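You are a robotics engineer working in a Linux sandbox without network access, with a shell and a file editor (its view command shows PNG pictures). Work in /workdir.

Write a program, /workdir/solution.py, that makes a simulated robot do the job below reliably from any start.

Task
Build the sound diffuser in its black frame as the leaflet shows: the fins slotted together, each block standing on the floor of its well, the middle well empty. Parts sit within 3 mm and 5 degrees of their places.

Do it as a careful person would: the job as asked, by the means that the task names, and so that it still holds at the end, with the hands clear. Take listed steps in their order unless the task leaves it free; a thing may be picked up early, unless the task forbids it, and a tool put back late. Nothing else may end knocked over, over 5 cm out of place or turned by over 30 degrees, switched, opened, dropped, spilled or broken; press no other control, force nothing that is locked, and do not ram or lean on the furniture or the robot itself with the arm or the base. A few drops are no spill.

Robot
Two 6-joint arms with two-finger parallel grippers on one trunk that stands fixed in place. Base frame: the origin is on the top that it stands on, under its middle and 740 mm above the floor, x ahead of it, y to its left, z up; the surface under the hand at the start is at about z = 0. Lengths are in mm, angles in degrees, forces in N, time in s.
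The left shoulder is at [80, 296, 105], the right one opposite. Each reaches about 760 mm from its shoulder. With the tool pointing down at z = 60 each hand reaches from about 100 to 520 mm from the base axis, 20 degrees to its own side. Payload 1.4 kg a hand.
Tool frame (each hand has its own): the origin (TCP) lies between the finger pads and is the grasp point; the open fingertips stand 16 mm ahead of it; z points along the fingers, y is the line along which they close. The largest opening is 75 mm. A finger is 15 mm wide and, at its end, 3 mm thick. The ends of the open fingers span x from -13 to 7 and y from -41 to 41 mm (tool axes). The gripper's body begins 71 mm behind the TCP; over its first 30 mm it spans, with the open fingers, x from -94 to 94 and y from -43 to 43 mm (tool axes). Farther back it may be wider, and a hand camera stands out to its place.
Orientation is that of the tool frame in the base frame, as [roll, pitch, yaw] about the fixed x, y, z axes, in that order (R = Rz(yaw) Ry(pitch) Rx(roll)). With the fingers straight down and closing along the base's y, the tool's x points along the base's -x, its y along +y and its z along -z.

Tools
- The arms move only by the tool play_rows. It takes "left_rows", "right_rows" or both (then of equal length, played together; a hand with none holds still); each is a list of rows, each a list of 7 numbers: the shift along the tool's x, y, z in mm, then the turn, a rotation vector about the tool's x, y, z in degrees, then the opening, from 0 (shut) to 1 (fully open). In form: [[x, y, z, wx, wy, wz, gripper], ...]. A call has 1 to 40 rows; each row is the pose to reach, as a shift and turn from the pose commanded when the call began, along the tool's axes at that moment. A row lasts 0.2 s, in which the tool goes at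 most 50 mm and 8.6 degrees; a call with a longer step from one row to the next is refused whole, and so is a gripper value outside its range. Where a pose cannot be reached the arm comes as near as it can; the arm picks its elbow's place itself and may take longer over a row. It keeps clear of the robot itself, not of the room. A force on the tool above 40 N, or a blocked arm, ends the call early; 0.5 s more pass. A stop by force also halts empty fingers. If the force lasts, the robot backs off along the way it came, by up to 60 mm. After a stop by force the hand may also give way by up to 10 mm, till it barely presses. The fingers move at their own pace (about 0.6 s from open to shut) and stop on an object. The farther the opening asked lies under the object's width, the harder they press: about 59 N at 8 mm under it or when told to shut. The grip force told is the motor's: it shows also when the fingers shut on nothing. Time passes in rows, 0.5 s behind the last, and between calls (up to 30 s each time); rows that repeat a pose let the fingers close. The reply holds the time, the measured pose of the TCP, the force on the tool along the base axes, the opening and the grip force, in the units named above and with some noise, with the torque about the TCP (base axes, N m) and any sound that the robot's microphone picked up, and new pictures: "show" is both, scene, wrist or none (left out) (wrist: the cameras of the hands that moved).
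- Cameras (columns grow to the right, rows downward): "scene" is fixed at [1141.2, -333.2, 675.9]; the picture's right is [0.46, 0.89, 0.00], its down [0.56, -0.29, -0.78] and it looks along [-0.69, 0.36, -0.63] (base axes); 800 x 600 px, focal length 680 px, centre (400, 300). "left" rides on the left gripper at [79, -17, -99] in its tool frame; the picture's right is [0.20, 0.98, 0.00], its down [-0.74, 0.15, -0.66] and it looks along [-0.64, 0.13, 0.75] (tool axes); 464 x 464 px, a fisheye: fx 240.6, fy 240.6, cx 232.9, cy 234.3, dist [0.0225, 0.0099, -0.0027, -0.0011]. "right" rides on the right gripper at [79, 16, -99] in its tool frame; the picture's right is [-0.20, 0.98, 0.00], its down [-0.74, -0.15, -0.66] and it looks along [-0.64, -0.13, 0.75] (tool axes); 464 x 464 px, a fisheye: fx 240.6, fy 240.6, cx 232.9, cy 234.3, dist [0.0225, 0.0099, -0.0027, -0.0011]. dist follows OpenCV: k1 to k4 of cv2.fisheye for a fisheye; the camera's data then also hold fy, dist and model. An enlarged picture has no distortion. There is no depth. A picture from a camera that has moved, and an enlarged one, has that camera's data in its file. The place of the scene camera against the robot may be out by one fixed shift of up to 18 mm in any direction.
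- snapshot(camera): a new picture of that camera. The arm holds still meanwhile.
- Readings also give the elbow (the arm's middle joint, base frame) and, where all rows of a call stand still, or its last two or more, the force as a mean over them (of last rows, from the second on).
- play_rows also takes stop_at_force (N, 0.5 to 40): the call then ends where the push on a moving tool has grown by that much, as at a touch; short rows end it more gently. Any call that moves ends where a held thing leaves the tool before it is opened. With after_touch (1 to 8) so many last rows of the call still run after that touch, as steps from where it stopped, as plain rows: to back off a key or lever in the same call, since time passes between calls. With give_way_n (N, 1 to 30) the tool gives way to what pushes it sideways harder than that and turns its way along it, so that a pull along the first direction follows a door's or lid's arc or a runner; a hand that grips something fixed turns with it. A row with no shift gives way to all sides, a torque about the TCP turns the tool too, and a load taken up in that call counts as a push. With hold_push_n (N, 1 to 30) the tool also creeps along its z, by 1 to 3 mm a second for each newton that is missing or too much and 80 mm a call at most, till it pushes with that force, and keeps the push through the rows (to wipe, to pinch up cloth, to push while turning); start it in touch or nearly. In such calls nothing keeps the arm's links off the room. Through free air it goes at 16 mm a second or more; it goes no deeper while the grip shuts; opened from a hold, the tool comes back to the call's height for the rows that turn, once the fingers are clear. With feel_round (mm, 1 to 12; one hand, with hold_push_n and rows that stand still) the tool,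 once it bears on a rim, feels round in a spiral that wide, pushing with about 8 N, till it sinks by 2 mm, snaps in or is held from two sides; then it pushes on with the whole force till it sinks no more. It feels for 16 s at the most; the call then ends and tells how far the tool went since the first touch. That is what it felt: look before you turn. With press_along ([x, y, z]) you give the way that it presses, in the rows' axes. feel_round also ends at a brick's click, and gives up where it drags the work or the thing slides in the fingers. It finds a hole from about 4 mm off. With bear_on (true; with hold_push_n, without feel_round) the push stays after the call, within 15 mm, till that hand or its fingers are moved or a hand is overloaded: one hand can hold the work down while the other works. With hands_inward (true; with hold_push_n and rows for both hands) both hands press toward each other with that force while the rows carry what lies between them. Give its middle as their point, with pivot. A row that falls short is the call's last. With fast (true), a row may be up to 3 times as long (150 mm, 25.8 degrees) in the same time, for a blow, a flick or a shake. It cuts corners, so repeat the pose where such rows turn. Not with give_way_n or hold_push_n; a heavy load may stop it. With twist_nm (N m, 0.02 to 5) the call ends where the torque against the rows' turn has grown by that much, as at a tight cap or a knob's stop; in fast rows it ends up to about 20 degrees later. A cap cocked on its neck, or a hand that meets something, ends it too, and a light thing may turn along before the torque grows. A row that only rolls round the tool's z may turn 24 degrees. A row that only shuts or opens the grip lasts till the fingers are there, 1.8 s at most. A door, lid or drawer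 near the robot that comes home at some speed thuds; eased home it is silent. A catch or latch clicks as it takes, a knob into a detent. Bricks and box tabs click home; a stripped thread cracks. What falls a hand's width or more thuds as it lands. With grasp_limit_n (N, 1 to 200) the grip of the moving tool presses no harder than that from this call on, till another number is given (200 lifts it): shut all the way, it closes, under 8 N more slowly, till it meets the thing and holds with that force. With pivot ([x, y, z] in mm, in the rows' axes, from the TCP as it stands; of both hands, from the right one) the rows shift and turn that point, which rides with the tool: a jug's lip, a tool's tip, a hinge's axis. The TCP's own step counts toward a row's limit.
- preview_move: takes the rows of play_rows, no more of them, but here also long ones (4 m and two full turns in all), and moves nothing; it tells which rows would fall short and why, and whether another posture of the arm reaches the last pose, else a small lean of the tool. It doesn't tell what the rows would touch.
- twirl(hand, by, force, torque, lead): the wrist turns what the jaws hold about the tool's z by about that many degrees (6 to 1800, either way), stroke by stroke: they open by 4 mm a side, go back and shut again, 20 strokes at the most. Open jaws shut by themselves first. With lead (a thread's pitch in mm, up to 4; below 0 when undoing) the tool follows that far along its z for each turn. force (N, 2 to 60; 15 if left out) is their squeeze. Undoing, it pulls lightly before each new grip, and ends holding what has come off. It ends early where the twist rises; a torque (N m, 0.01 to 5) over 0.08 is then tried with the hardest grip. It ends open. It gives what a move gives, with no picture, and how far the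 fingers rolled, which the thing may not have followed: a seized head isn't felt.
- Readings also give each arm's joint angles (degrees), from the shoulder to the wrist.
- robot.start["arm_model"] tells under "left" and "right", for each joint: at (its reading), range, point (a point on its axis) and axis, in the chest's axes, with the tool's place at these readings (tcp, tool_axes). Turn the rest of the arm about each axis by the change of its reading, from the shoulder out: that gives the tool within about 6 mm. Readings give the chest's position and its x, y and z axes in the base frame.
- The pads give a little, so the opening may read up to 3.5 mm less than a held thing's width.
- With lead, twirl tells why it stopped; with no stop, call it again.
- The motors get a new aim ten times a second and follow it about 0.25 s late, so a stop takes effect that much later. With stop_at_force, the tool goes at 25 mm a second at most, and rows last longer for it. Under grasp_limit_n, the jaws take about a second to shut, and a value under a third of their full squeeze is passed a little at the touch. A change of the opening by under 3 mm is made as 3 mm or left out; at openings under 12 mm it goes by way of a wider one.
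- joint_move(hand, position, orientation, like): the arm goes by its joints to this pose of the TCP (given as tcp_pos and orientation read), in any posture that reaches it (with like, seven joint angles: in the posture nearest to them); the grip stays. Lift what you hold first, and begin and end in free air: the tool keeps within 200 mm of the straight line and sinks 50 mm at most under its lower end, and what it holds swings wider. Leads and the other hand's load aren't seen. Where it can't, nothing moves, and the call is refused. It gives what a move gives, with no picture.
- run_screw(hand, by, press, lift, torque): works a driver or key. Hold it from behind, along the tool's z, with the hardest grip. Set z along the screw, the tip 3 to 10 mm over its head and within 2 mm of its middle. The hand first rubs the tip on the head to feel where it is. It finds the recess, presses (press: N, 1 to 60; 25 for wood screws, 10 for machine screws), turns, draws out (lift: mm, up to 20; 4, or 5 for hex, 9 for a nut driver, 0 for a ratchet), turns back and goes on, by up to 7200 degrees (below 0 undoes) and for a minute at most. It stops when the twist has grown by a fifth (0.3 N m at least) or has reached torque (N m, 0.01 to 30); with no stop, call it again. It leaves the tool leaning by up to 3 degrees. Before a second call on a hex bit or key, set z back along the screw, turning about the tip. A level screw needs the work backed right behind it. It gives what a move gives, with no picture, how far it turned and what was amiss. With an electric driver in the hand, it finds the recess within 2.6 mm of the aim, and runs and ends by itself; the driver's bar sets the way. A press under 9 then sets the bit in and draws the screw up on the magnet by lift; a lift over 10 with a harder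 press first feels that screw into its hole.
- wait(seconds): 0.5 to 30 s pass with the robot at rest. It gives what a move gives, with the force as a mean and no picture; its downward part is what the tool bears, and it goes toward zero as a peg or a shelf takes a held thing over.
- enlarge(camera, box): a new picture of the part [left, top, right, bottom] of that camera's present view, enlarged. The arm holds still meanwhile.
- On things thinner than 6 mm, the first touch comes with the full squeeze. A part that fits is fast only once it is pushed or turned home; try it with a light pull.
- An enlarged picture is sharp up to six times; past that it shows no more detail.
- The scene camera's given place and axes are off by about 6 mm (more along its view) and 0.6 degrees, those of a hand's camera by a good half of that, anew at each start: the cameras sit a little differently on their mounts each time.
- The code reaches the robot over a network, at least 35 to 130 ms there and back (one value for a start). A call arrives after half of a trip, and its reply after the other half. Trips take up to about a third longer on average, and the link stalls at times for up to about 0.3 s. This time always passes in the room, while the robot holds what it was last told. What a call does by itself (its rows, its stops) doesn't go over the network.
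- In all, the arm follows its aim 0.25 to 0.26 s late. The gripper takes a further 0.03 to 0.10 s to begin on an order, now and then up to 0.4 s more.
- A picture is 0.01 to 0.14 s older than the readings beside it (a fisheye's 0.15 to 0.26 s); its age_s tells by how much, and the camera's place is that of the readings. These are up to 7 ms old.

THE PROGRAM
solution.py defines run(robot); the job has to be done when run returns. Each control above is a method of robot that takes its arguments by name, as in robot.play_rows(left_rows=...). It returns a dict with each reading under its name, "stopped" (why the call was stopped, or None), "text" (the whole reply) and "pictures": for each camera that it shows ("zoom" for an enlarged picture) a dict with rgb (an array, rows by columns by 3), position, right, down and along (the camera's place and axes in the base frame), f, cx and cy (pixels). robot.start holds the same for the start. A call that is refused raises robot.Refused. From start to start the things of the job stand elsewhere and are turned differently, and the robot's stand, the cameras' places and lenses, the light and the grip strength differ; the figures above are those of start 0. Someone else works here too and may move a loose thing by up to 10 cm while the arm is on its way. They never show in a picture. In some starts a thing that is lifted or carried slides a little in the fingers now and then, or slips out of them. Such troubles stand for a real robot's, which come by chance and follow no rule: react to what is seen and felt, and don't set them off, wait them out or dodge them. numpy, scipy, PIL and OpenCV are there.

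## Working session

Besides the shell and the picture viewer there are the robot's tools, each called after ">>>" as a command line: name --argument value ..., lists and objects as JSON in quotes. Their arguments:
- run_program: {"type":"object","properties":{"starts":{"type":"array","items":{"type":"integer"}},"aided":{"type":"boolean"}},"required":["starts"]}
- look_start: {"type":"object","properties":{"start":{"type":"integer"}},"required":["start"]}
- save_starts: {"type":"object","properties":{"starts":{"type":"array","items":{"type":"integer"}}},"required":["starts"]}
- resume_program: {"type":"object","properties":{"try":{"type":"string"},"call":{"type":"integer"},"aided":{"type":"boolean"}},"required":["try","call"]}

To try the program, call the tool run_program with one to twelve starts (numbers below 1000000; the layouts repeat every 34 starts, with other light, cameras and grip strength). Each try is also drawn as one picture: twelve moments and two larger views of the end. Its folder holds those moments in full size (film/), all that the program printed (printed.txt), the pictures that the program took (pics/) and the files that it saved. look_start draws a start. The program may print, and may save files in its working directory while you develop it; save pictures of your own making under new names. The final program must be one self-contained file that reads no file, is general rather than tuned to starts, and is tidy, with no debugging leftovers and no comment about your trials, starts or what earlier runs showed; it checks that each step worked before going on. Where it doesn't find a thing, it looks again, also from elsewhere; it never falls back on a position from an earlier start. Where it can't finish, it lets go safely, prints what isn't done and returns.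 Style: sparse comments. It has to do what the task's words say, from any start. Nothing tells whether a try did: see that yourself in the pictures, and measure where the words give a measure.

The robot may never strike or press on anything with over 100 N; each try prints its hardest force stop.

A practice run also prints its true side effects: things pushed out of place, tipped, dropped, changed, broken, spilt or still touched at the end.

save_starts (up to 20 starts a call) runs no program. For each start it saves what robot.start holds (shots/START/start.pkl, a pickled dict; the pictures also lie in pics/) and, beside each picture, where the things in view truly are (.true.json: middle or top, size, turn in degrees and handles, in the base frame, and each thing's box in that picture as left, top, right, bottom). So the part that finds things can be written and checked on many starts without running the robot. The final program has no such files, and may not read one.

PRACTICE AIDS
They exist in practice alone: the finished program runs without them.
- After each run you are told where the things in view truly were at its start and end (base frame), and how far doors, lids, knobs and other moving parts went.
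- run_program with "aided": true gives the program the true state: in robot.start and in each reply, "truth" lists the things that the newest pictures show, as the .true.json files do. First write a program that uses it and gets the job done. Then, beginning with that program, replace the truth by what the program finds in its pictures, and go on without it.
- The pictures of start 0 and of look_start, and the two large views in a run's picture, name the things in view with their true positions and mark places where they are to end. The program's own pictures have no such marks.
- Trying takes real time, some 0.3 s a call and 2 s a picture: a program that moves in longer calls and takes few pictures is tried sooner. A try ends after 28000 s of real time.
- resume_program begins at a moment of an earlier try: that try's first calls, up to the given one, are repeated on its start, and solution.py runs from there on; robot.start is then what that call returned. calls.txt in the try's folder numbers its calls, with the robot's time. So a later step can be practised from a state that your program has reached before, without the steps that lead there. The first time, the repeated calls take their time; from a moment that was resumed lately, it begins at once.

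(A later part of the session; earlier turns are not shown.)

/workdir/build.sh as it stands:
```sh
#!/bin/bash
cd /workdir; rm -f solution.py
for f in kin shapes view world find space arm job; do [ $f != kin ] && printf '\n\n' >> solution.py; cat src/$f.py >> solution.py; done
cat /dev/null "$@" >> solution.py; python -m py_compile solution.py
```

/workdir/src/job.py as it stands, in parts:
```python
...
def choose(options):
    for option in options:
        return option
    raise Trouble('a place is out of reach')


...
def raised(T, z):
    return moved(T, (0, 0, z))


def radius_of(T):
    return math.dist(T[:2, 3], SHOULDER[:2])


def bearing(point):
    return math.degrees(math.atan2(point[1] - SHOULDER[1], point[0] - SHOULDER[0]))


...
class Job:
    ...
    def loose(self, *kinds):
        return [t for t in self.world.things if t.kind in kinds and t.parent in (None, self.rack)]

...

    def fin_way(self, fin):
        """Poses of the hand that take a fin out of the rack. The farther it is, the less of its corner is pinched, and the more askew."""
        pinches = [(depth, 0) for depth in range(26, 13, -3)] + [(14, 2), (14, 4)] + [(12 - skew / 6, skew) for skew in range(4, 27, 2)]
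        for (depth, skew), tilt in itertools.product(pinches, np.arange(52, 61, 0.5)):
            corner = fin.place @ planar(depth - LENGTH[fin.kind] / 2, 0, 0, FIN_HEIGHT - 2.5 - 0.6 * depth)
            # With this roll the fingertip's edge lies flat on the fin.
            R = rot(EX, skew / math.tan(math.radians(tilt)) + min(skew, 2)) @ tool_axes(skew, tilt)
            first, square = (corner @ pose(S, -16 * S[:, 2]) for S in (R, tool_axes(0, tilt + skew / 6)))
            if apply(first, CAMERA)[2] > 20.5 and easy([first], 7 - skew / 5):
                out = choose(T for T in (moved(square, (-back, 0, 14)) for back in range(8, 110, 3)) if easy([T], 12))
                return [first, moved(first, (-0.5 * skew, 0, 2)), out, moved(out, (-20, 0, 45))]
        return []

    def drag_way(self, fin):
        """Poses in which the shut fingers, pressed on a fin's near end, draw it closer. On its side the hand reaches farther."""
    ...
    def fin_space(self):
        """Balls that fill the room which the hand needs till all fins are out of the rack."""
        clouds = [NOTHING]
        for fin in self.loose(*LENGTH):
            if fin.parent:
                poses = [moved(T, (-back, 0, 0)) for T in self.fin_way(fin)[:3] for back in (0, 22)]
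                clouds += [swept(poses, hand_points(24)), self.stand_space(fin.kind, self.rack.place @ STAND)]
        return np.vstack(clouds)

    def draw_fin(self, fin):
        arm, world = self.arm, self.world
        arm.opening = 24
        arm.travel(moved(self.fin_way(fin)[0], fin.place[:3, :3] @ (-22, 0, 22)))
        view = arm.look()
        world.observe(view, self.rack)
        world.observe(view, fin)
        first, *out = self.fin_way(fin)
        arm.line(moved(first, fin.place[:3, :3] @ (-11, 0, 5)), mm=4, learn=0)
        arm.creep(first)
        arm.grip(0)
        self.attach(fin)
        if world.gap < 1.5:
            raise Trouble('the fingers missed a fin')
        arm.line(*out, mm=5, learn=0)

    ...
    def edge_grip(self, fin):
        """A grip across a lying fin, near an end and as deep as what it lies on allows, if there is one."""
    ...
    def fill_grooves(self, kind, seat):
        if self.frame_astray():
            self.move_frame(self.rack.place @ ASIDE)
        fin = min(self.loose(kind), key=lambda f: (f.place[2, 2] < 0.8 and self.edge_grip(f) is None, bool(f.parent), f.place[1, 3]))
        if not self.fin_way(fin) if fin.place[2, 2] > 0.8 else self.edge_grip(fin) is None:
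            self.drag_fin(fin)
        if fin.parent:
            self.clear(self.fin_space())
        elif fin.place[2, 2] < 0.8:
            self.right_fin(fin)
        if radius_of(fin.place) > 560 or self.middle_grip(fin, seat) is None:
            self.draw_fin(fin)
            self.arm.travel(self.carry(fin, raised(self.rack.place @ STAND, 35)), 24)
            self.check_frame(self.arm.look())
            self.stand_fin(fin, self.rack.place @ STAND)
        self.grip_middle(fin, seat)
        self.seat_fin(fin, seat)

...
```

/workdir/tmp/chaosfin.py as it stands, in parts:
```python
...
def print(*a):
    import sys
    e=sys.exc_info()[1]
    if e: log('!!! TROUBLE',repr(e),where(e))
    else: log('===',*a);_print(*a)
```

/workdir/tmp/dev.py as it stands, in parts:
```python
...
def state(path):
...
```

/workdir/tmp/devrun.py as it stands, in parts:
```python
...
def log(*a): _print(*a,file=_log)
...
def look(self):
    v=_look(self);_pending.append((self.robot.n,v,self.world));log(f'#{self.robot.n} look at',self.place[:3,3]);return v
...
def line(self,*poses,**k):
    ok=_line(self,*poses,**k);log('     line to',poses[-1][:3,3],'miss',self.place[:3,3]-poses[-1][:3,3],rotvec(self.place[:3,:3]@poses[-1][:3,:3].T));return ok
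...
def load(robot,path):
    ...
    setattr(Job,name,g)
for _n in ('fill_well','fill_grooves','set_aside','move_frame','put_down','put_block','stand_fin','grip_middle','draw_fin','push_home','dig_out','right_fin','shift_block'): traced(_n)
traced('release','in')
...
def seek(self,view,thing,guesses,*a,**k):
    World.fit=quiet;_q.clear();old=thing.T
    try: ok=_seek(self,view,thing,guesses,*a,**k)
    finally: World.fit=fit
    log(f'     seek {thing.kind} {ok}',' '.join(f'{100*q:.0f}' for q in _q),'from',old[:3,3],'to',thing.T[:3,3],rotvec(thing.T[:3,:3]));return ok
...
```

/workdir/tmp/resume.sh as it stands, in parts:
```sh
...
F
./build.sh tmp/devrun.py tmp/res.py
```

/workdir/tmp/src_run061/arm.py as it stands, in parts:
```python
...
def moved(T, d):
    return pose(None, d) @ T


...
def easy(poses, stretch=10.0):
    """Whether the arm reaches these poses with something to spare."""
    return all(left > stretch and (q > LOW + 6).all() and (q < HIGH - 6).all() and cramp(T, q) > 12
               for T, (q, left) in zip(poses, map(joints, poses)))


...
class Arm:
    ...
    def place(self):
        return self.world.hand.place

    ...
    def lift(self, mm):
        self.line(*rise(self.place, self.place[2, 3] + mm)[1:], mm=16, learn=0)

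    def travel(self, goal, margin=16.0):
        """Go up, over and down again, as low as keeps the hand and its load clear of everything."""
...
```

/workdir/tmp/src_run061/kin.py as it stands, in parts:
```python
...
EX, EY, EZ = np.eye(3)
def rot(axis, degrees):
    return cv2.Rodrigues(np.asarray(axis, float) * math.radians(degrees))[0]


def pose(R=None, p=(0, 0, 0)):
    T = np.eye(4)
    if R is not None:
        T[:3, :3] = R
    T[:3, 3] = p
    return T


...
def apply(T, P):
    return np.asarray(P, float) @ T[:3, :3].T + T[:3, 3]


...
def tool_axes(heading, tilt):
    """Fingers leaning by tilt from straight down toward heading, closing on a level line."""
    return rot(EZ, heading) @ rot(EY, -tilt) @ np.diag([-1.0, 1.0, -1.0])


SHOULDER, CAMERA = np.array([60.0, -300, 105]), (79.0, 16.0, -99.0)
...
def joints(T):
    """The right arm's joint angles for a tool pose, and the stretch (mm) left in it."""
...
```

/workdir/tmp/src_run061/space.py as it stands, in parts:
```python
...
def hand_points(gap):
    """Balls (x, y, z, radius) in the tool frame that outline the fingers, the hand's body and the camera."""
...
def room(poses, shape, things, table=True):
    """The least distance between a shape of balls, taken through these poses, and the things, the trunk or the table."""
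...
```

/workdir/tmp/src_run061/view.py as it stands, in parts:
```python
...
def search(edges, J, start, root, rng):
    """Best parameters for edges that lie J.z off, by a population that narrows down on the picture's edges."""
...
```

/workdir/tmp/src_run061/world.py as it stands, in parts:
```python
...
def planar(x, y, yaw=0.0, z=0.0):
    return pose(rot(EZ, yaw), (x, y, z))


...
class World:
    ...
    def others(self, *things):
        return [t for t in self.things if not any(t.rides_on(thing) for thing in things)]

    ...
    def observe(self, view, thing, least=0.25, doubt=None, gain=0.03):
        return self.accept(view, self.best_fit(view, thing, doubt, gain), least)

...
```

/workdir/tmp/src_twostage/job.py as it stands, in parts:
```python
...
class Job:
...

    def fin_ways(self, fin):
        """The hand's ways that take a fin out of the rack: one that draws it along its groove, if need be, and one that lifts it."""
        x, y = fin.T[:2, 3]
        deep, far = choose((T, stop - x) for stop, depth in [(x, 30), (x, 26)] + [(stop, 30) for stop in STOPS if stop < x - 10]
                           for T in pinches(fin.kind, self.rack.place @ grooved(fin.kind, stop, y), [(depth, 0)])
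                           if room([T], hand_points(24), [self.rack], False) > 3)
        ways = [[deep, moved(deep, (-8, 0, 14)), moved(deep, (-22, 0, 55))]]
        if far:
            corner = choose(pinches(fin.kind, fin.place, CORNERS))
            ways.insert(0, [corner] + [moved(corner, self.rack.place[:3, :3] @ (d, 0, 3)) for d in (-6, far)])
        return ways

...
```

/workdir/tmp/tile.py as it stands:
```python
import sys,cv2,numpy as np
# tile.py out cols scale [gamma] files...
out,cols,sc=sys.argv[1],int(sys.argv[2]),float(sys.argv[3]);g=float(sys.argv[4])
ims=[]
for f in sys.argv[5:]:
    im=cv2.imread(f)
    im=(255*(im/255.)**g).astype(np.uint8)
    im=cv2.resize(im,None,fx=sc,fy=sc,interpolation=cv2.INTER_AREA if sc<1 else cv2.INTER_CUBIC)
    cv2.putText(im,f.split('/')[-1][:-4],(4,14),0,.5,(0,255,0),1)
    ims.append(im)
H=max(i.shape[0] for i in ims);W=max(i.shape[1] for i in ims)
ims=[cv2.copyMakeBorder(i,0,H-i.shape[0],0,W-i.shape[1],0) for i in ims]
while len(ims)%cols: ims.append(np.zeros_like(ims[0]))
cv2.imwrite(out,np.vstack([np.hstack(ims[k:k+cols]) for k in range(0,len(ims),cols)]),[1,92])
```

```bash
cd /workdir && python - <<'E'
s=open('src/job.py').read()
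s=s.replace('''    def fin_way(self, fin):
        """Poses of the hand that take a fin out of the rack.''','''    def fin_ways(self, fin):
        """Poses of the hand that take a fin out of the rack.''')
s=s.replace('''                return [first, moved(first, (-0.5 * skew, 0, 2)), out, moved(out, (-20, 0, 45))]
        return []
''','''                yield [first, moved(first, (-0.5 * skew, 0, 2)), out, moved(out, (-20, 0, 45))]
''')
s=s.replace("for T in self.fin_way(fin)[:3] for back","for T in next(self.fin_ways(fin), [])[:3] for back")
s=s.replace("moved(self.fin_way(fin)[0],","moved(choose(self.fin_ways(fin))[0],")
s=s.replace("first, *out = self.fin_way(fin)","first, *out = choose(self.fin_ways(fin))")
s=s.replace("if not self.fin_way(fin) if fin.place[2, 2] > 0.8 else self.edge_grip(fin) is None:","if radius_of(fin.place) > 560 and (not any(self.fin_ways(fin)) if fin.place[2, 2] > 0.8 else self.edge_grip(fin) is None):")
open('src/job.py','w').write(s)
d=open('tmp/devrun.py').read()
d=d.replace("'right_fin','shift_block')","'right_fin','shift_block','drag_fin')")
open('tmp/devrun.py','w').write(d)
E
python tmp/mock.py 061_start211/state086.pkl; tmp/resume.sh 061_start211 86 'pass' 18 && python tmp/smoke.py
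```

```text
061_start211/state086.pkl 19 Trouble('a place is out of reach') work:759 fill_grooves:714 draw_fin:581 choose:28
88 END
```

```bash
cd /workdir && cat tmp/smoke.py; tail -12 /tmp/smoke/log.txt
```

```text
"""replay the first recorded replies through solution.py to catch name errors"""
import sys,os,pickle,cv2
os.makedirs('/tmp/smoke',exist_ok=True);os.chdir('/tmp/smoke')
R=[]
with open('/workdir/runs/027_start7/replies.pkl','rb') as f:
    while True:
        try: n,name,k,r=pickle.load(f)
        except EOFError: break
        for p in r['pictures'].values(): p['rgb']=cv2.imdecode(p['rgb'],1)
        R.append(r)
class Robot:
    Refused=type('Refused',(Exception,),{});start=R[0];i=0
    def __getattr__(s,name):
        def call(**k):
            s.i+=1
            if s.i>=len(R): print('smoke ok');sys.exit()
            return R[s.i]
        return call
g={};exec(compile(open('/workdir/solution.py').read(),'solution.py','exec'),g);g['run'](Robot())
=== fill_grooves long [  0.  -20.5  18. ]
=== drag_fin ('long', array([789.96,  83.8 ,   5.  ]))
#87 t3 play_rows 19  F [-0.6  0.6  0.4] gap 75.0 0.1 
!!! END KeyError('right') fill_grooves:1721 g:1909 drag_fin:1567 look:1853 look:1011
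!!! TROUBLE KeyError('right') fill_grooves:1721 g:1909 drag_fin:1567 look:1853 look:1011
real 0.13589167594909668 cpu 0.5760343
```

>>> resume_program --try "061_start211" --call 86 --aided true

```text
start 211: the program ran to its end; ended at 482 s after 112 calls; force stops 0; side effects: none; picture: runs/062_start211/film.png
truly, at the start (base frame, mm): diffuser frame middle [512.0, -30.0, 18.0], turned 9.0 degrees; long fin middle [760.0, 37.0, 22.0], turned 0.0 degrees; long fin middle [760.0, 75.0, 22.0], turned 0.0 degrees; short fin middle [760.0, -115.0, 22.0], turned 0.0 degrees; short fin middle [760.0, -77.0, 22.0], turned 0.0 degrees; short fin middle [760.0, -39.0, 22.0], turned 0.0 degrees; short fin middle [760.0, -1.0, 22.0], turned 0.0 degrees; maple diffuser block middle [411.0, -215.0, 25.0], turned 32.0 degrees; maple diffuser block middle [297.0, -174.0, 25.0], turned -25.0 degrees; maple diffuser block middle [204.0, -163.0, 25.0], turned -2.0 degrees; maple diffuser block middle [327.0, -75.0, 25.0], turned 4.0 degrees; bamboo diffuser block middle [269.0, -49.0, 34.0], turned 4.0 degrees; bamboo diffuser block middle [181.0, -28.0, 34.0], turned 4.0 degrees; bamboo diffuser block middle [112.0, -80.0, 34.0], turned -34.0 degrees; padauk diffuser block middle [322.0, 60.0, 43.0], turned 13.0 degrees; padauk diffuser block middle [256.0, 90.0, 43.0], turned 13.0 degrees
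truly, at the end (base frame, mm): diffuser frame middle [480.0, -216.0, 18.0], turned -9.0 degrees; long fin middle [483.0, -195.0, 35.0], turned -9.0 degrees; long fin middle [776.0, 75.0, 22.0], turned 0.0 degrees; short fin middle [760.0, -115.0, 22.0], turned 0.0 degrees; short fin middle [760.0, -77.0, 22.0], turned 0.0 degrees; short fin middle [760.0, -39.0, 22.0], turned 0.0 degrees; short fin middle [760.0, -1.0, 22.0], turned 0.0 degrees; maple diffuser block middle [236.0, -239.0, 25.0], turned 18.0 degrees; maple diffuser block middle [297.0, -174.0, 25.0], turned -25.0 degrees; maple diffuser block middle [204.0, -163.0, 25.0], turned -2.0 degrees; maple diffuser block middle [327.0, -75.0, 25.0], turned 4.0 degrees; bamboo diffuser block middle [269.0, -49.0, 34.0], turned 4.0 degrees; bamboo diffuser block middle [181.0, -28.0, 34.0], turned 4.0 degrees; bamboo diffuser block middle [112.0, -80.0, 34.0], turned -34.0 degrees; padauk diffuser block middle [322.0, 60.0, 43.0], turned 13.0 degrees; padauk diffuser block middle [256.0, 90.0, 43.0], turned 13.0 degrees
91 Setback: a place is out of reach
106 Setback: a place is out of reach
121 Setback: a place is out of reach
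136 Setback: a place is out of reach
151 Setback: a place is out of reach
166 Setback: a place is out of reach
181 Setback: a place is out of reach
196 Setback: a place is out of reach
left 19
```

```bash
cd /workdir && head -32 runs/062_start211/log.txt | cut -c1-200; ls runs/062_start211/ | head -20; python tmp/tile.py tmp/a.jpg 2 0.8 1 runs/062_start211/v088.jpg runs/062_start211/v091.jpg
```

```text
=== fill_grooves long [  0.  -20.5  18. ]
=== drag_fin ('long', array([789.96,  83.8 ,   5.  ]))
#87 t187 play_rows 19  F [2.2 1.1 0.7] gap 0.0 40.7 
#88 look at [681.15  74.79  70.75]
     fit rack q0.51 n401 [ 0.27  0.45 -0.25] [-0.31  0.25 -0.07]
     fit long q0.54 n175 [-0.26 -0.22 -0.36] [-0.1   0.13 -0.03]
#89 t192 play_rows 21  F [ 6.7  4.3 -1.3] gap 0.0 41.4 
     line to [637.97  75.42  39.51] miss [ 1.   -0.89 -5.26] [-0.15  0.44 -0.05]
#90 t194 play_rows 3  F [-4.6 -4.5 -2.7] gap 0.0 40.9 
     line to [638.97  74.53  74.25] miss [-0.57  0.13 -8.02] [-0.54  0.79  0.01]
#91 look at [638.47  74.72  66.62]
     seek long True 58 58 58 56 31 31 31 31 28 from [14.37 94.53  5.  ] to [13.38 94.09  5.  ] [0. 0. 0.]
=== draw_fin ('long', array([789.09,  83.44,   5.  ]))
!!! TROUBLE Trouble('a place is out of reach') g:1909 fill_grooves:1727 g:1909 draw_fin:1594 choose:1041
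=== saved 91 trouble
#93 t196 play_rows 1  F [ 1.6  0.4 -1.5] gap 24.0 0.2 
#94 t198 play_rows 9  F [-0.4 -2.6 -0.3] gap 24.0 0.2 
     line to [638.31  74.88 200.  ] miss [ 0.91  0.85 -4.8 ] [-0.29  0.26 -0.24]
#95 t199 joint_move 0 [('hand', 'right'), ('position', [634.2, 70.9, 186.2]), ('orientation', [-122.99999999999999, -4.400000000000007, -57.000000000000014])] F [5.9 3.8 2.6] gap 24.0 0.0 
#96 t208 play_rows 40  F [-1.9  1.9 -2.1] gap 24.0 0.0 
#97 look at [ 329.25 -189.41  272.17]
     fit hand q0.31 n87 [-0.3   0.23  0.96] [-0.14  0.2   0.24]
     fit frame q0.67 n171 [-0.19 -0.3   0.18] [ 0.06  0.02 -0.04]
     fit frame? q0.67 n170 [-0.18 -0.27  0.15] [ 0.03  0.01 -0.07]
     fit rack q0.42 n196 [-2.51 -0.25  1.37] [-0.35 -0.28  0.1 ]
     seek maple True 91 69 85 70 56 57 45 44 from [ 312.5 -168.5    0. ] to [ 313.13 -168.09    0.  ] [ 0.    0.   65.26]
     seek maple True 69 85 70 56 45 44 from [ 253. -235.    0.] to [ 219.62 -157.18    0.  ] [ 0.    0.   -1.73]
     seek maple True 69 70 45 44 from [ 253. -235.    0.] to [343.19 -69.14   0.  ] [0.   0.   3.58]
     seek maple True 69 44 from [ 253. -235.    0.] to [ 252.81 -233.69    0.  ] [ 0.    0.   17.56]
     seek bamboo True 79 78 65 53 44 29 46 28 48 from [284.5 -42.5   0. ] to [284.89 -42.38   0.  ] [0.   0.   3.88]
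     seek bamboo True 78 65 53 29 29 48 from [127. -74.   0.] to [127.17 -74.8    0.  ] [ 0.    0.   56.44]
     seek bamboo True 65 29 29 0 from [197.  -21.5   0. ] to [196.77 -21.54   0.  ] [0.   0.   4.28]
calls.txt
film
film.png
log.txt
pics
printed.txt
replies.pkl
solution.py
state091.pkl
state101.pkl
state106.pkl
state116.pkl
state121.pkl
state131.pkl
state136.pkl
state146.pkl
state151.pkl
state161.pkl
state166.pkl
state176.pkl
```

View /workdir/tmp/a.jpg

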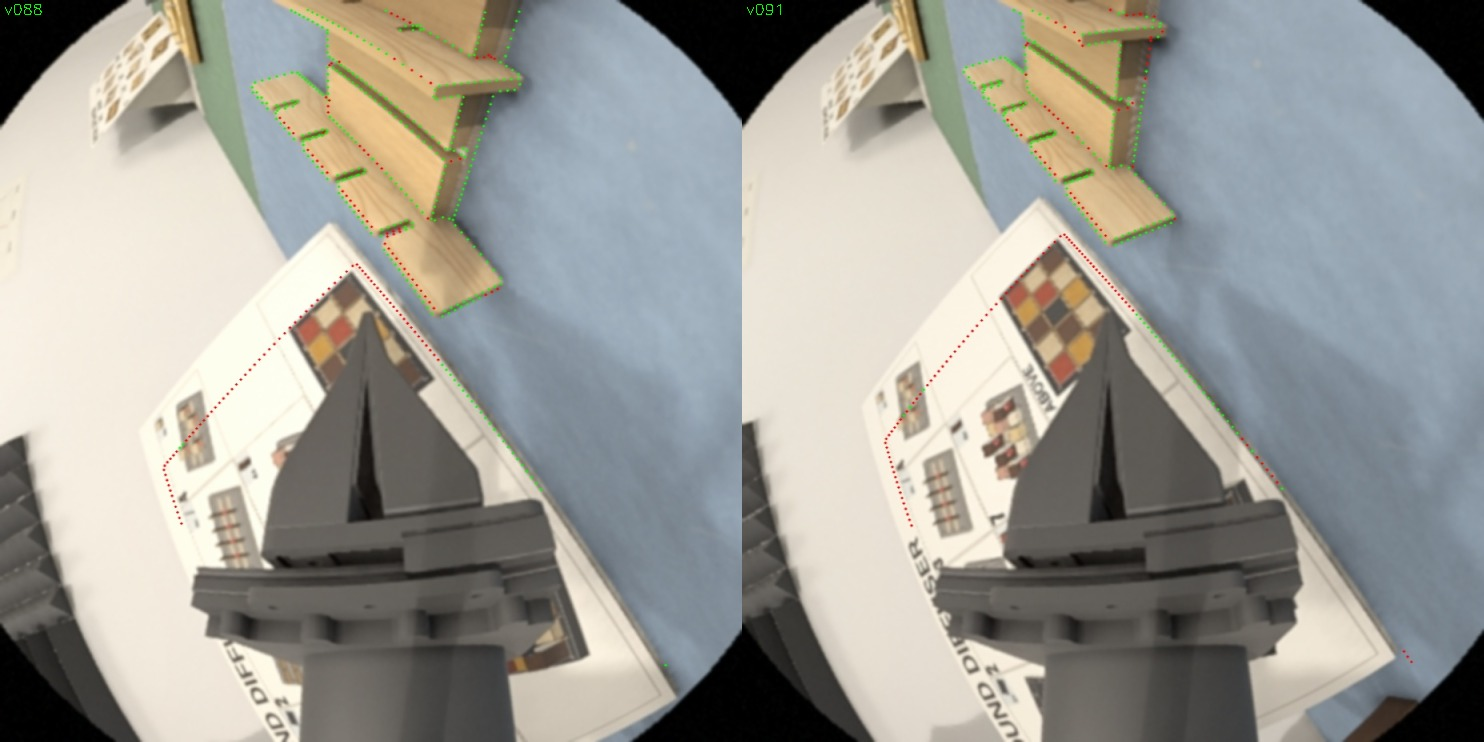

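```bash
cd /workdir && cat > tmp/exp.py <<'E'


def main(robot):
    job=load(robot,'061_start211/state086.pkl');arm,world=job.arm,job.world;fin=job.loose('long')[0]
    arm.opening=0
    for depth in (10,18):
        arm.travel(raised(job.drag_way(fin)[0],25));view=arm.look();world.observe(view,job.rack);world.observe(view,fin)
        first,mid,last=job.drag_way(fin);log('first',first[:3,3],'tip',apply(first,(0,0,16)))
        arm.line(raised(first,8),raised(first,-depth),mm=4,learn=0);arm.look();log('tip',apply(arm.place,(0,0,16)))
        for k in (.25,.5,1):
            arm.line(raised(moved(first,k*(last-first)[:3,3]),-depth),mm=4,learn=0);view=arm.look();log('tip',apply(arm.place,(0,0,16)))
        arm.lift(40)
        world.seek(arm.look(),fin,[fin.T@planar(-x,0) for x in range(0,60,7)],.38,((4,.3,0),0))
E
./build.sh tmp/devrun.py tmp/exp.py
```

```text
(no output)
```

>>> resume_program --try "061_start211" --call 86 --aided true

```text
start 211: the program ran to its end; ended at 216 s after 24 calls; force stops 0; side effects: none; picture: runs/063_start211/film.png
truly, at the start (base frame, mm): diffuser frame middle [512.0, -30.0, 18.0], turned 9.0 degrees; long fin middle [760.0, 37.0, 22.0], turned 0.0 degrees; long fin middle [760.0, 75.0, 22.0], turned 0.0 degrees; short fin middle [760.0, -115.0, 22.0], turned 0.0 degrees; short fin middle [760.0, -77.0, 22.0], turned 0.0 degrees; short fin middle [760.0, -39.0, 22.0], turned 0.0 degrees; short fin middle [760.0, -1.0, 22.0], turned 0.0 degrees; maple diffuser block middle [411.0, -215.0, 25.0], turned 32.0 degrees; maple diffuser block middle [297.0, -174.0, 25.0], turned -25.0 degrees; maple diffuser block middle [204.0, -163.0, 25.0], turned -2.0 degrees; maple diffuser block middle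 [327.0, -75.0, 25.0], turned 4.0 degrees; bamboo diffuser block middle [269.0, -49.0, 34.0], turned 4.0 degrees; bamboo diffuser block middle [181.0, -28.0, 34.0], turned 4.0 degrees; bamboo diffuser block middle [112.0, -80.0, 34.0], turned -34.0 degrees; padauk diffuser block middle [322.0, 60.0, 43.0], turned 13.0 degrees; padauk diffuser block middle [256.0, 90.0, 43.0], turned 13.0 degrees
truly, at the end (base frame, mm): diffuser frame middle [480.0, -216.0, 18.0], turned -9.0 degrees; long fin middle [483.0, -195.0, 35.0], turned -9.0 degrees; long fin middle [776.0, 75.0, 22.0], turned 0.0 degrees; short fin middle [760.0, -115.0, 22.0], turned 0.0 degrees; short fin middle [760.0, -77.0, 22.0], turned 0.0 degrees; short fin middle [760.0, -39.0, 22.0], turned 0.0 degrees; short fin middle [760.0, -1.0, 22.0], turned 0.0 degrees; maple diffuser block middle [236.0, -239.0, 25.0], turned 18.0 degrees; maple diffuser block middle [297.0, -174.0, 25.0], turned -25.0 degrees; maple diffuser block middle [204.0, -163.0, 25.0], turned -2.0 degrees; maple diffuser block middle [327.0, -75.0, 25.0], turned 4.0 degrees; bamboo diffuser block middle [269.0, -49.0, 34.0], turned 4.0 degrees; bamboo diffuser block middle [181.0, -28.0, 34.0], turned 4.0 degrees; bamboo diffuser block middle [112.0, -80.0, 34.0], turned -34.0 degrees; padauk diffuser block middle [322.0, 60.0, 43.0], turned 13.0 degrees; padauk diffuser block middle [256.0, 90.0, 43.0], turned 13.0 degrees
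```

```bash
cd /workdir && cat runs/063_start211/log.txt | cut -c1-150; cd runs/063_start211; python - <<'E'
import cv2,glob,numpy as np
fs=sorted(glob.glob('v*.jpg'));print(fs)
ims=[cv2.resize(cv2.imread(f)[100:560,250:750],None,fx=.7,fy=.7) for f in fs[1:5]+fs[7:11]]
cv2.imwrite('/workdir/tmp/a.jpg',np.vstack([np.hstack(ims[:4]),np.hstack(ims[4:])]))
E
```

```text
#87 t187 play_rows 19  F [5.4 3.7 1.2] gap 0.0 41.1 
#88 look at [682.38  75.62  75.46]
     fit rack q0.50 n398 [-0.31  0.73 -0.47] [-0.32  0.22 -0.05]
     fit long q0.54 n171 [-0.43 -0.3  -0.31] [-0.08  0.12 -0.03]
first [682.68  75.79  49.51] tip [694.77  83.09  42.  ]
#89 t190 play_rows 10  F [ 1.1 -0.4  1.5] gap 0.0 40.9 
     line to [682.68  75.79  39.51] miss [1.61 0.6  8.18] [ 0.44 -0.66  0.13]
#90 look at [684.23  76.33  47.59]
tip [696.39  83.71  40.27]
#91 t192 play_rows 4  F [ 5.8  3.6 -0.5] gap 0.0 40.5 
     line to [671.43  75.69  39.51] miss [3.69 1.16 4.53] [ 0.83 -1.11  0.09]
#92 look at [675.14  76.87  43.93]
tip [687.35  84.29  36.73]
#93 t195 play_rows 4  F [ 6.1  2.8 -0.8] gap 0.0 41.2 
     line to [660.18  75.6   39.51] miss [ 1.81 -0.35 -4.45] [0.01 0.02 0.07]
#94 look at [661.89  75.26  34.86]
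tip [673.97  82.57  27.35]
#95 t197 play_rows 7  F [ 8.5  7.5 -2.2] gap 0.0 40.7 
     line to [637.68  75.41  39.51] miss [ 0.09 -1.14 -4.91] [-0.34  0.49  0.12]
#96 look at [637.57  74.29  33.71]
tip [649.58  81.57  26.05]
#97 t199 play_rows 3  F [ 0.2 -1.4 -2. ] gap 0.0 40.5 
     line to [637.57  74.29  73.71] miss [-0.98 -0.67 -9.82] [-0.55  0.65 -0.04]
#98 look at [636.64  73.63  63.98]
     seek long True 58 58 59 36 31 31 31 32 28 from [14.28 94.48  5.  ] to [13.96 94.09  5.  ] [0. 0. 0.]
#99 t201 play_rows 2  F [-8.1 -4.6  0.2] gap 0.0 41.0 
#100 look at [681.37  78.    73.35]
     fit rack q0.51 n392 [-0.17  0.04 -3.47] [-0.01  0.36 -0.04]
     fit long q0.54 n179 [-0.11 -0.15 -0.62] [-0.12  0.15  0.02]
first [682.88  75.72  49.51] tip [694.97  83.02  42.  ]
#101 t205 play_rows 12  F [-0.3  0.7  2.8] gap 0.0 40.6 
     line to [682.88  75.72  31.51] miss [ 2.66  1.42 14.2 ] [ 0.82 -1.5   0.01]
#102 look at [685.51  77.14  45.71]
tip [697.81  84.55  38.65]
#103 t208 play_rows 5  F [ 8.9  7.  -0.6] gap 0.0 40.4 
     line to [671.63  75.63  31.51] miss [ 5.54  0.68 14.09] [ 1.34 -2.33 -0.34]
#104 look at [677.07  76.24  45.07]
tip [689.5   83.62  38.21]
#105 t210 play_rows 6  F [ 4.   1.8 -2. ] gap 0.0 41.4 
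     line to [660.38  75.54  31.51] miss [ 3.22 -0.07  1.87] [ 0.32 -1.2  -0.17]
#106 look at [663.49  75.57  33.27]
tip [675.77  82.87  26.06]
#107 t213 play_rows 7  F [ 5.1  3.9 -1.6] gap 0.0 40.6 
     line to [637.88  75.35  31.51] miss [ 1.04 -0.22 -4.55] [-0.2   0.13 -0.07]
#108 look at [638.42  75.44  26.95]
tip [650.5   82.7   19.38]
#109 t215 play_rows 3  F [ 1.9  0.3 -3.9] gap 0.0 40.6 
     line to [638.42  75.44  66.95] miss [-1.14 -0.5  -7.19] [-0.33  0.68 -0.04]
#110 look at [637.33  74.96  59.65]
     seek long True 58 58 57 27 31 31 31 30 30 from [14.22 94.17  5.  ] to [15.24 94.73  5.  ] [0. 0. 0.]
real 50.39727711677551 cpu 1.63935993
['v088.jpg', 'v090.jpg', 'v092.jpg', 'v094.jpg', 'v096.jpg', 'v098.jpg', 'v100.jpg', 'v102.jpg', 'v104.jpg', 'v106.jpg', 'v108.jpg', 'v110.jpg']
```

View /workdir/tmp/a.jpg

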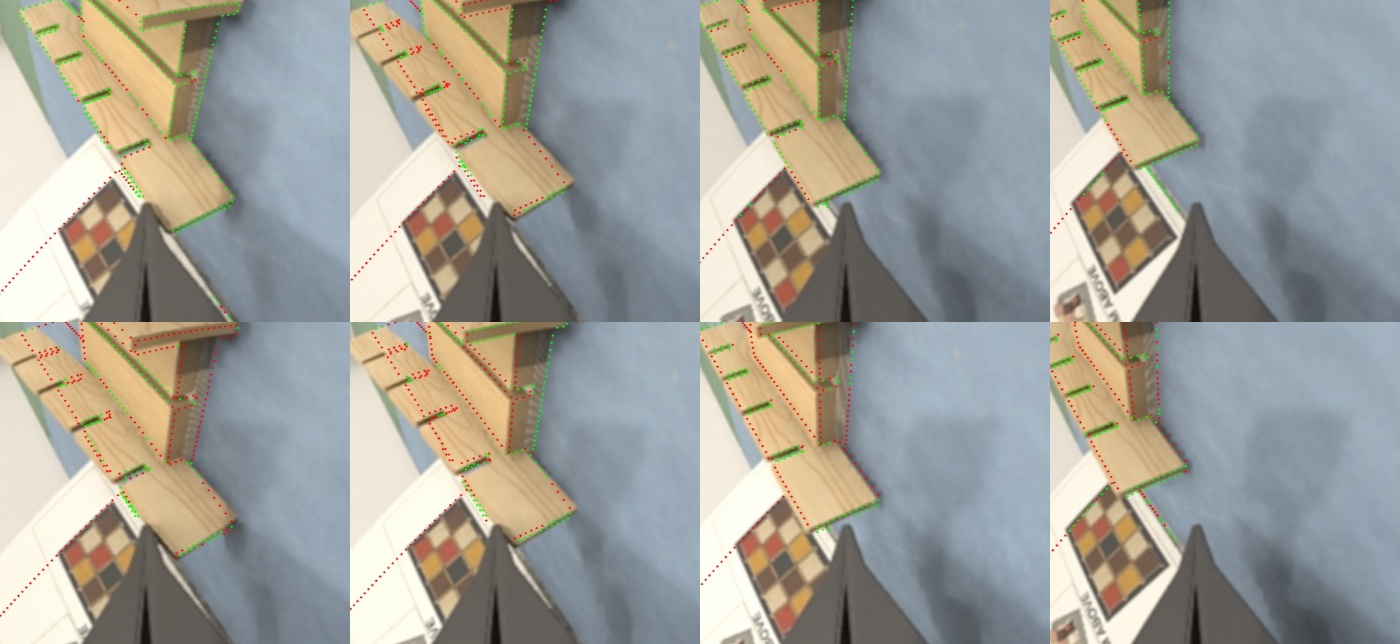

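```bash
cd /workdir && cat > tmp/exp.py <<'E'


def main(robot):
    job=load(robot,'061_start211/state086.pkl');arm,world=job.arm,job.world;fin=job.loose('long')[0]
    arm.opening=28
    def way():
        top=apply(fin.place,(8-105,0,34))
        for tilt in range(44,76,2):
            R=tool_axes(bearing(top),tilt)@rot(EZ,-90);tip=(0,math.copysign(14,R[2,1]),16)
            W=[pose(R,top-R@tip+k*(-40*fin.place[:3,0])) for k in (0,1)]
            if easy(W,14): log('tilt',tilt,'room',room(W,hand_points(28),world.others(fin)));return *W,tip
    for depth in (8,14):
        arm.travel(raised(way()[0],35));view=arm.look();world.observe(view,job.rack);world.observe(view,fin)
        first,last,tip=way();log('first',first[:3,3],'tip',apply(first,tip))
        arm.line(moved(first,(-6,0,8)),raised(first,-depth),mm=4,learn=0);arm.look();log('tip',apply(arm.place,tip))
        for k in (.25,.5,1):
            arm.line(raised(moved(first,k*(last-first)[:3,3]),-depth+6*k),mm=4,learn=0);view=arm.look();log('tip',apply(arm.place,tip))
        arm.line(moved(arm.place,(-10,0,20)),moved(arm.place,(-10,0,40)))
        world.seek(arm.look(),fin,[fin.T@planar(-x,0) for x in range(0,60,7)],.38,((4,.3,0),0))
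        if fin.T[0,3]<-10: break
E
./build.sh tmp/devrun.py tmp/exp.py
```

```text
(no output)
```

>>> resume_program --try "061_start211" --call 86 --aided true

```text
start 211: the program ran to its end; ended at 217 s after 24 calls; force stops 0; side effects: none; picture: runs/064_start211/film.png
truly, at the start (base frame, mm): diffuser frame middle [512.0, -30.0, 18.0], turned 9.0 degrees; long fin middle [760.0, 37.0, 22.0], turned 0.0 degrees; long fin middle [760.0, 75.0, 22.0], turned 0.0 degrees; short fin middle [760.0, -115.0, 22.0], turned 0.0 degrees; short fin middle [760.0, -77.0, 22.0], turned 0.0 degrees; short fin middle [760.0, -39.0, 22.0], turned 0.0 degrees; short fin middle [760.0, -1.0, 22.0], turned 0.0 degrees; maple diffuser block middle [411.0, -215.0, 25.0], turned 32.0 degrees; maple diffuser block middle [297.0, -174.0, 25.0], turned -25.0 degrees; maple diffuser block middle [204.0, -163.0, 25.0], turned -2.0 degrees; maple diffuser block middle [327.0, -75.0, 25.0], turned 4.0 degrees; bamboo diffuser block middle [269.0, -49.0, 34.0], turned 4.0 degrees; bamboo diffuser block middle [181.0, -28.0, 34.0], turned 4.0 degrees; bamboo diffuser block middle [112.0, -80.0, 34.0], turned -34.0 degrees; padauk diffuser block middle [322.0, 60.0, 43.0], turned 13.0 degrees; padauk diffuser block middle [256.0, 90.0, 43.0], turned 13.0 degrees
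truly, at the end (base frame, mm): diffuser frame middle [480.0, -216.0, 18.0], turned -9.0 degrees; long fin middle [483.0, -195.0, 35.0], turned -9.0 degrees; long fin middle [774.0, 75.0, 22.0], turned 0.0 degrees; short fin middle [760.0, -115.0, 22.0], turned 0.0 degrees; short fin middle [760.0, -77.0, 22.0], turned 0.0 degrees; short fin middle [760.0, -39.0, 22.0], turned 0.0 degrees; short fin middle [760.0, -1.0, 22.0], turned 0.0 degrees; maple diffuser block middle [236.0, -239.0, 25.0], turned 18.0 degrees; maple diffuser block middle [297.0, -174.0, 25.0], turned -25.0 degrees; maple diffuser block middle [204.0, -163.0, 25.0], turned -2.0 degrees; maple diffuser block middle [327.0, -75.0, 25.0], turned 4.0 degrees; bamboo diffuser block middle [269.0, -49.0, 34.0], turned 4.0 degrees; bamboo diffuser block middle [181.0, -28.0, 34.0], turned 4.0 degrees; bamboo diffuser block middle [112.0, -80.0, 34.0], turned -34.0 degrees; padauk diffuser block middle [322.0, 60.0, 43.0], turned 13.0 degrees; padauk diffuser block middle [256.0, 90.0, 43.0], turned 13.0 degrees
```

```bash
cd /workdir && grep -v "^#.*look at" runs/064_start211/log.txt | cut -c1-150; cd runs/064_start211; python - <<'E'
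import cv2,glob,numpy as np
fs=sorted(glob.glob('v*.jpg'));print(fs)
ims=[cv2.resize(cv2.imread(f)[100:560,250:750],None,fx=.7,fy=.7) for f in fs[1:5]+fs[7:11]]
cv2.imwrite('/workdir/tmp/a.jpg',np.vstack([np.hstack(ims[:4]),np.hstack(ims[4:])]))
E
```

```text
tilt 58 room 12.710509019150571
#87 t186 play_rows 17  F [3.4 2.4 0.5] gap 28.5 0.1 
     fit rack q0.51 n402 [ 0.37  0.07 -0.26] [-0.29  0.22 -0.1 ]
     fit long q0.56 n162 [-0.23 -0.28 -0.32] [-0.1   0.11 -0.03]
tilt 58 room 12.710509019150571
first [675.17  72.08  35.61] tip [693.13  82.94  39.  ]
#89 t190 play_rows 12  F [-2.7 -0.9  0.7] gap 28.5 0.6 
     line to [675.17  72.08  27.61] miss [-0.15  3.54  6.12] [ 0.43 -0.55  0.29]
tip [692.96  86.41  37.46]
#91 t192 play_rows 3  F [ 9.7  7.4 -1.6] gap 28.5 0.5 
     line to [665.17  72.    29.11] miss [ 4.   -2.14  2.39] [ 0.69 -0.97 -0.27]
tip [687.12  80.7   34.93]
#93 t194 play_rows 4  F [ 6.8  2.8 -1.1] gap 28.5 0.2 
     line to [655.17  71.92  30.61] miss [ 2.05 -0.68 -3.8 ] [ 0.13 -0.27  0.04]
tip [675.04  82.22  30.11]
#95 t197 play_rows 6  F [6.  4.5 0.2] gap 28.5 0.0 
     line to [635.17  71.77  33.61] miss [ 0.84  0.09 -4.96] [-0.22  0.21  0.2 ]
tip [653.75  82.89  31.87]
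#97 t199 play_rows 4  F [ 1.6 -0.6 -2.1] gap 28.5 0.1 
     line to [625.83  71.92  68.59] miss [ -1.47  -1.53 -10.75] [-0.63  0.69 -0.05]
     seek long True 59 58 58 58 28 35 35 35 31 from [14.4  94.51  5.  ] to [12.41 95.3   5.  ] [0. 0. 0.]
tilt 58 room 12.710509019150571
#99 t202 play_rows 6  F [4.8 4.5 1.1] gap 28.5 0.1 
     fit rack q0.48 n375 [ 0.47  0.27 -1.61] [-0.04 -0.12 -0.31]
     fit long q0.54 n165 [ 1.31 -0.29 -0.32] [-0.08  0.13  0.18]
tilt 58 room 12.710509019150557
first [674.52  72.9   35.61] tip [692.46  83.79  39.  ]
#101 t207 play_rows 16  F [-11.   -7.8   3.4] gap 28.5 0.2 
     line to [674.52  72.9   21.61] miss [1.64 2.35 9.73] [ 0.79 -0.85  0.06]
tip [694.04  86.12  35.63]
#103 t209 play_rows 4  F [11.5  7.8  0.1] gap 28.5 0.3 
     line to [664.52  72.83  23.11] miss [ 5.93 -0.77  8.93] [ 1.19 -1.68 -0.27]
tip [688.16  82.71  35.52]
#105 t212 play_rows 5  F [ 6.3  3.3 -0.9] gap 28.5 0.2 
     line to [654.52  72.76  24.61] miss [2.91 1.42 2.7 ] [ 0.54 -0.81 -0.06]
tip [674.78  84.66  29.86]
#107 t214 play_rows 6  F [ 5.3  3.3 -2.4] gap 28.5 0.0 
     line to [634.52  72.61  27.61] miss [ 2.05  0.09 -1.04] [ 0.06 -0.32 -0.12]
tip [654.41  83.65  29.97]
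#109 t216 play_rows 4  F [ 2.6  2.  -2.2] gap 28.5 0.0 
     line to [626.47  72.8   66.46] miss [-1.11 -0.6  -7.97] [-0.41  0.46  0.05]
     seek long True 59 59 59 57 34 34 35 35 31 from [13.56 95.15  5.  ] to [12.54 95.16  5.  ] [0. 0. 0.]
real 58.06341004371643 cpu 2.124147859
['v088.jpg', 'v090.jpg', 'v092.jpg', 'v094.jpg', 'v096.jpg', 'v098.jpg', 'v100.jpg', 'v102.jpg', 'v104.jpg', 'v106.jpg', 'v108.jpg', 'v110.jpg']
```

View /workdir/tmp/a.jpg

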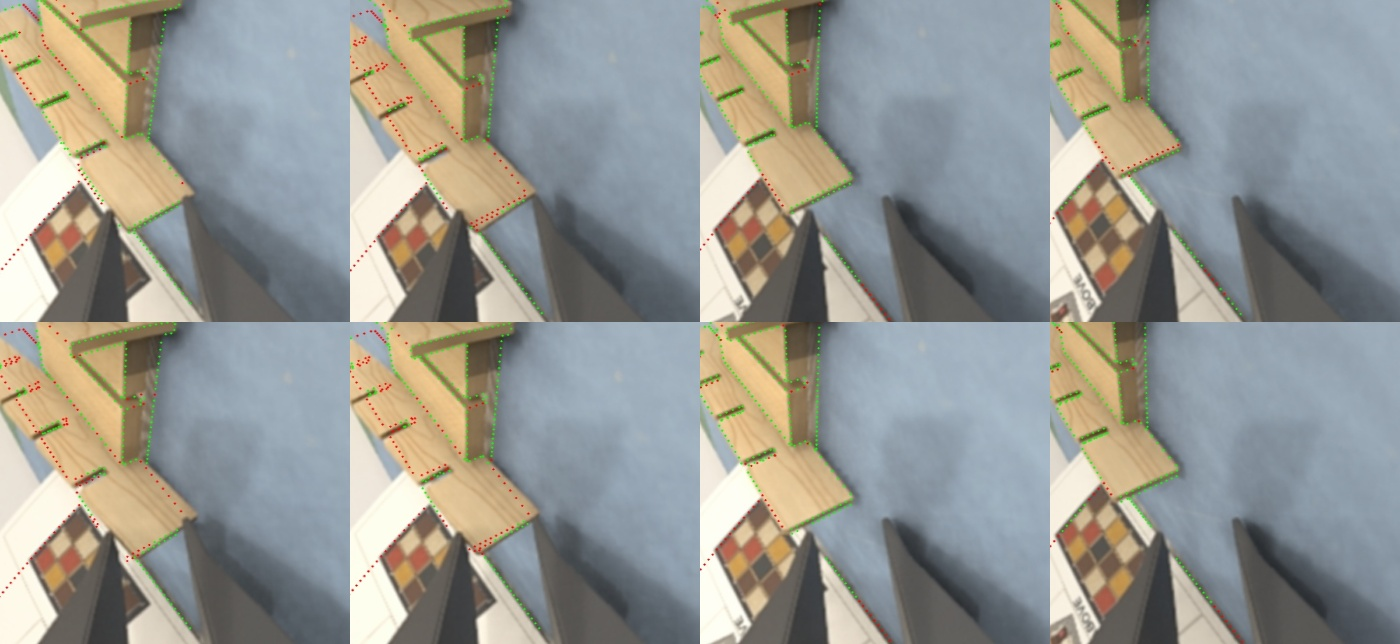

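```bash
cd /workdir; cp src/job.py tmp/job_drag.py; cp tmp/src_run061/job.py src/job.py; cat > tmp/t112.py <<'E'
import re,glob,numpy as np
rows=[]
for f in sorted(glob.glob('runs/0[456]*_start*/log.txt')):
    run=f.split('/')[1]
    if int(run[:3]) not in (45,46,49,51,60,61): continue
    L=open(f).read().split('\n')
    for i,l in enumerate(L):
        if l.startswith('=== draw_fin'):
            n=lambda s:[float(x) for x in re.findall(r'-?\d+\.?\d*(?:e-?\d+)?',s)]
            fin=n(l.split('array')[1]);kind='long' if 'long' in l else 'short'
            if fin[0]<700: continue
            for j in range(i+1,min(i+30,len(L))):
                if 'crept' in L[j]:
                    c=n(L[j]);k=j
                    while 'line to' not in L[k]: k-=1
                    to=n(L[k])[:3];g=float(re.search(r'gap (\S+)',L[j+1]).group(1)) if 'gap' in L[j+1] else -1
                    g2=re.search(r'gap (\S+)',L[j+2]);g2=float(g2.group(1)) if g2 else -1
                    rows.append((run,kind,fin[0],fin[1],to[0]+13.5-(fin[0]-(105 if kind=='long' else 64)),to[1]-fin[1],*c[:3],c[-1],g,g2));break
print(len(rows))
A=np.array([r[2:] for r in rows])
for lo,hi in ((0,9),(9,10.5),(10.5,12),(12,15),(15,20),(20,30)):
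    m=(A[:,2]>=lo)&(A[:,2]<hi)
    if m.any(): print(lo,hi,m.sum(),'gap',np.percentile(A[m,8],[0,5,25,50,100]).round(1),'after',np.percentile(A[m,9],[0,5,25,50]).round(1),'miss',A[m,4:7].mean(0).round(1),A[m,4:7].std(0).round(1))
for r in sorted(rows,key=lambda r:min(r[10],r[11] if r[11]>=0 else 9))[:14]: print(r[0],r[1],np.round(r[2:],1).tolist())
E
python tmp/t112.py
```

```text
399
9 10.5 37 gap [0.  3.5 3.9 4.2 4.8] after [-1.   2.2  2.8  2.9] miss [-0.1  0.1 -0.1] [0.8 0.9 2.4]
10.5 12 83 gap [2.9 3.1 3.2 3.5 4.2] after [2.6 2.7 2.8 2.9] miss [-0.1  0.   0.3] [0.8 0.7 2.2]
12 15 114 gap [0.  2.9 3.  3.1 3.6] after [-1.   2.8  2.9  3. ] miss [0.  0.2 0.7] [0.9 0.9 2.1]
15 20 39 gap [2.9 3.  3.  3.1 3.4] after [0.  3.  3.  3.1] miss [-0.1 -0.4  0.1] [0.8 0.7 2.2]
20 30 126 gap [2.9 3.  3.1 3.1 3.2] after [2.9 3.  3.1 3.1] miss [0.  0.2 1. ] [0.7 0.9 1.7]
046_start168 long [773.5, 75.6, 10.2, -5.0, 0.0, -0.6, -1.6, 4.8, 4.8, 0.0]
051_start189 long [764.8, 36.6, 15.5, -3.6, 0.4, 0.0, 0.9, 6.9, 3.4, 0.0]
061_start211 long [774.5, 84.1, 10.1, -6.6, -1.2, 0.7, 1.4, 4.5, 0.0, -1.0]
061_start213 short [757.0, -33.0, 13.8, -0.4, 0.1, -0.1, 2.1, 8.5, 0.0, -1.0]
049_start176 long [756.4, 69.1, 10.6, -1.8, 0.5, -0.2, 2.5, 6.2, 3.7, 2.6]
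049_start181 long [756.2, 78.7, 10.6, -3.1, -0.1, -0.1, 2.1, 6.3, 3.6, 2.6]
049_start181 short [755.8, 2.4, 11.1, -1.6, 0.4, 0.5, 1.7, 6.3, 3.1, 2.6]
061_start208 long [757.6, 40.0, 13.9, -2.1, -0.4, 1.3, 2.4, 7.4, 2.9, 2.6]
045_start151 long [760.8, 74.5, 10.6, -2.5, 0.1, -0.8, 1.6, 6.1, 3.9, 2.7]
045_start151 short [760.1, -1.1, 10.7, -2.0, 0.5, 0.6, -0.5, 7.1, 3.5, 2.7]
046_start164 long [737.3, 82.6, 13.7, -2.1, 0.2, 0.3, 1.9, 6.5, 3.2, 2.7]
046_start172 long [761.3, 80.2, 9.9, -4.1, -0.3, -0.3, 1.3, 6.2, 4.3, 2.7]
046_start172 short [760.9, 4.6, 10.7, -3.1, 0.1, 1.0, -0.7, 6.8, 3.9, 2.7]
046_start174 long [757.9, 76.6, 10.4, -3.2, -0.4, -0.4, 2.0, 6.7, 3.7, 2.7]
```

```bash
cd /workdir && cat > tmp/t113.py <<'E'
exec(open('/workdir/tmp/dev.py').read())
job=state('061_start211/state086.pkl');w=job.world;fin=job.loose('long')[0]
for depth in (10,8):
  for extra in (2,8,14):
    out=[]
    for skew in range(8,45,4):
        best=None
        for tilt in np.arange(52,75,.25):
            corner=fin.place@planar(depth-105,0,0,34-2.5-.6*depth)
            R=rot(EX,skew/math.tan(math.radians(tilt))+extra)@tool_axes(skew,tilt)
            T=corner@pose(R,-16*R[:,2])
            if apply(T,CAMERA)[2]>20: 
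                s=joints(T)[1]
                if best is None or s>best[0]: best=(s,tilt,np.degrees(np.arccos(abs(R[1,1]))))
        out.append(f'{skew}:{best[0]:.1f}@{best[1]:.0f}/{best[2]:.0f}')
    print(depth,extra,*out)
E
python tmp/t113.py
```

```text
Traceback (most recent call last):
  File "/workdir/tmp/t113.py", line 15, in <module>
    out.append(f'{skew}:{best[0]:.1f}@{best[1]:.0f}/{best[2]:.0f}')
                         ~~~~^^^
TypeError: 'NoneType' object is not subscriptable
```

```bash
cd /workdir && sed -i 's/np.arange(52,75,.25)/np.arange(45,75,.25)/; s/best=None/best=(-99,0,0)/' tmp/t113.py; python tmp/t113.py; sed -i 's/+extra)@/-extra)@/' tmp/t113.py; python tmp/t113.py
```

```text
10 2 8:-19.1@60/10 12:-12.3@59/15 16:-6.8@58/20 20:-3.2@56/25 24:-2.3@54/31 28:-3.3@50/37 32:-99.0@0/0 36:-99.0@0/0 40:-99.0@0/0 44:-99.0@0/0
10 8 8:-9.4@60/15 12:-3.9@58/19 16:0.4@57/24 20:2.4@54/30 24:2.5@52/36 28:-1.5@46/44 32:-99.0@0/0 36:-99.0@0/0 40:-99.0@0/0 44:-99.0@0/0
10 14 8:-0.1@60/20 12:4.2@58/25 16:7.3@56/29 20:7.7@53/35 24:5.3@48/42 28:-99.0@0/0 32:-99.0@0/0 36:-99.0@0/0 40:-99.0@0/0 44:-99.0@0/0
8 2 8:-16.3@60/10 12:-8.9@60/15 16:-4.1@58/20 20:-0.5@57/25 24:0.9@54/30 28:-0.3@51/37 32:-99.0@0/0 36:-99.0@0/0 40:-99.0@0/0 44:-99.0@0/0
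8 8 8:-6.7@60/15 12:-0.5@59/19 16:3.1@57/24 20:5.6@55/29 24:5.1@52/35 28:1.9@47/43 32:-99.0@0/0 36:-99.0@0/0 40:-99.0@0/0 44:-99.0@0/0
8 14 8:2.6@60/20 12:7.5@58/24 16:10.0@56/29 20:10.8@54/35 24:8.9@50/41 28:-99.0@0/0 32:-99.0@0/0 36:-99.0@0/0 40:-99.0@0/0 44:-99.0@0/0
10 2 8:-24.9@60/8 12:-17.5@59/13 16:-11.5@58/18 20:-7.5@57/23 24:-5.6@55/28 28:-5.4@52/34 32:-8.5@48/41 36:-99.0@0/0 40:-99.0@0/0 44:-99.0@0/0
10 8 8:-34.7@60/9 12:-26.1@60/12 16:-18.9@60/16 20:-13.9@59/20 24:-10.6@58/25 28:-8.8@56/30 32:-9.6@53/36 36:-14.7@46/43 40:-99.0@0/0 44:-99.0@0/0
10 14 8:-43.7@60/12 12:-33.8@60/14 16:-26.2@60/17 20:-20.2@60/20 24:-15.5@60/24 28:-13.2@58/28 32:-12.3@57/33 36:-14.0@54/38 40:-21.1@45/46 44:-99.0@0/0
8 2 8:-22.0@60/8 12:-14.7@60/13 16:-8.8@59/18 20:-4.8@58/23 24:-2.4@56/28 28:-2.3@53/33 32:-5.2@49/40 36:-99.0@0/0 40:-99.0@0/0 44:-99.0@0/0
8 8 8:-31.8@60/9 12:-23.2@60/12 16:-16.1@60/16 20:-11.1@59/20 24:-7.3@58/25 28:-6.2@56/30 32:-6.6@54/35 36:-10.9@48/43 40:-99.0@0/0 44:-99.0@0/0
8 14 8:-40.7@60/12 12:-30.9@61/14 16:-23.4@61/17 20:-16.7@61/20 24:-12.8@60/24 28:-10.0@59/28 32:-9.2@58/33 36:-10.7@54/38 40:-16.5@48/45 44:-99.0@0/0
```

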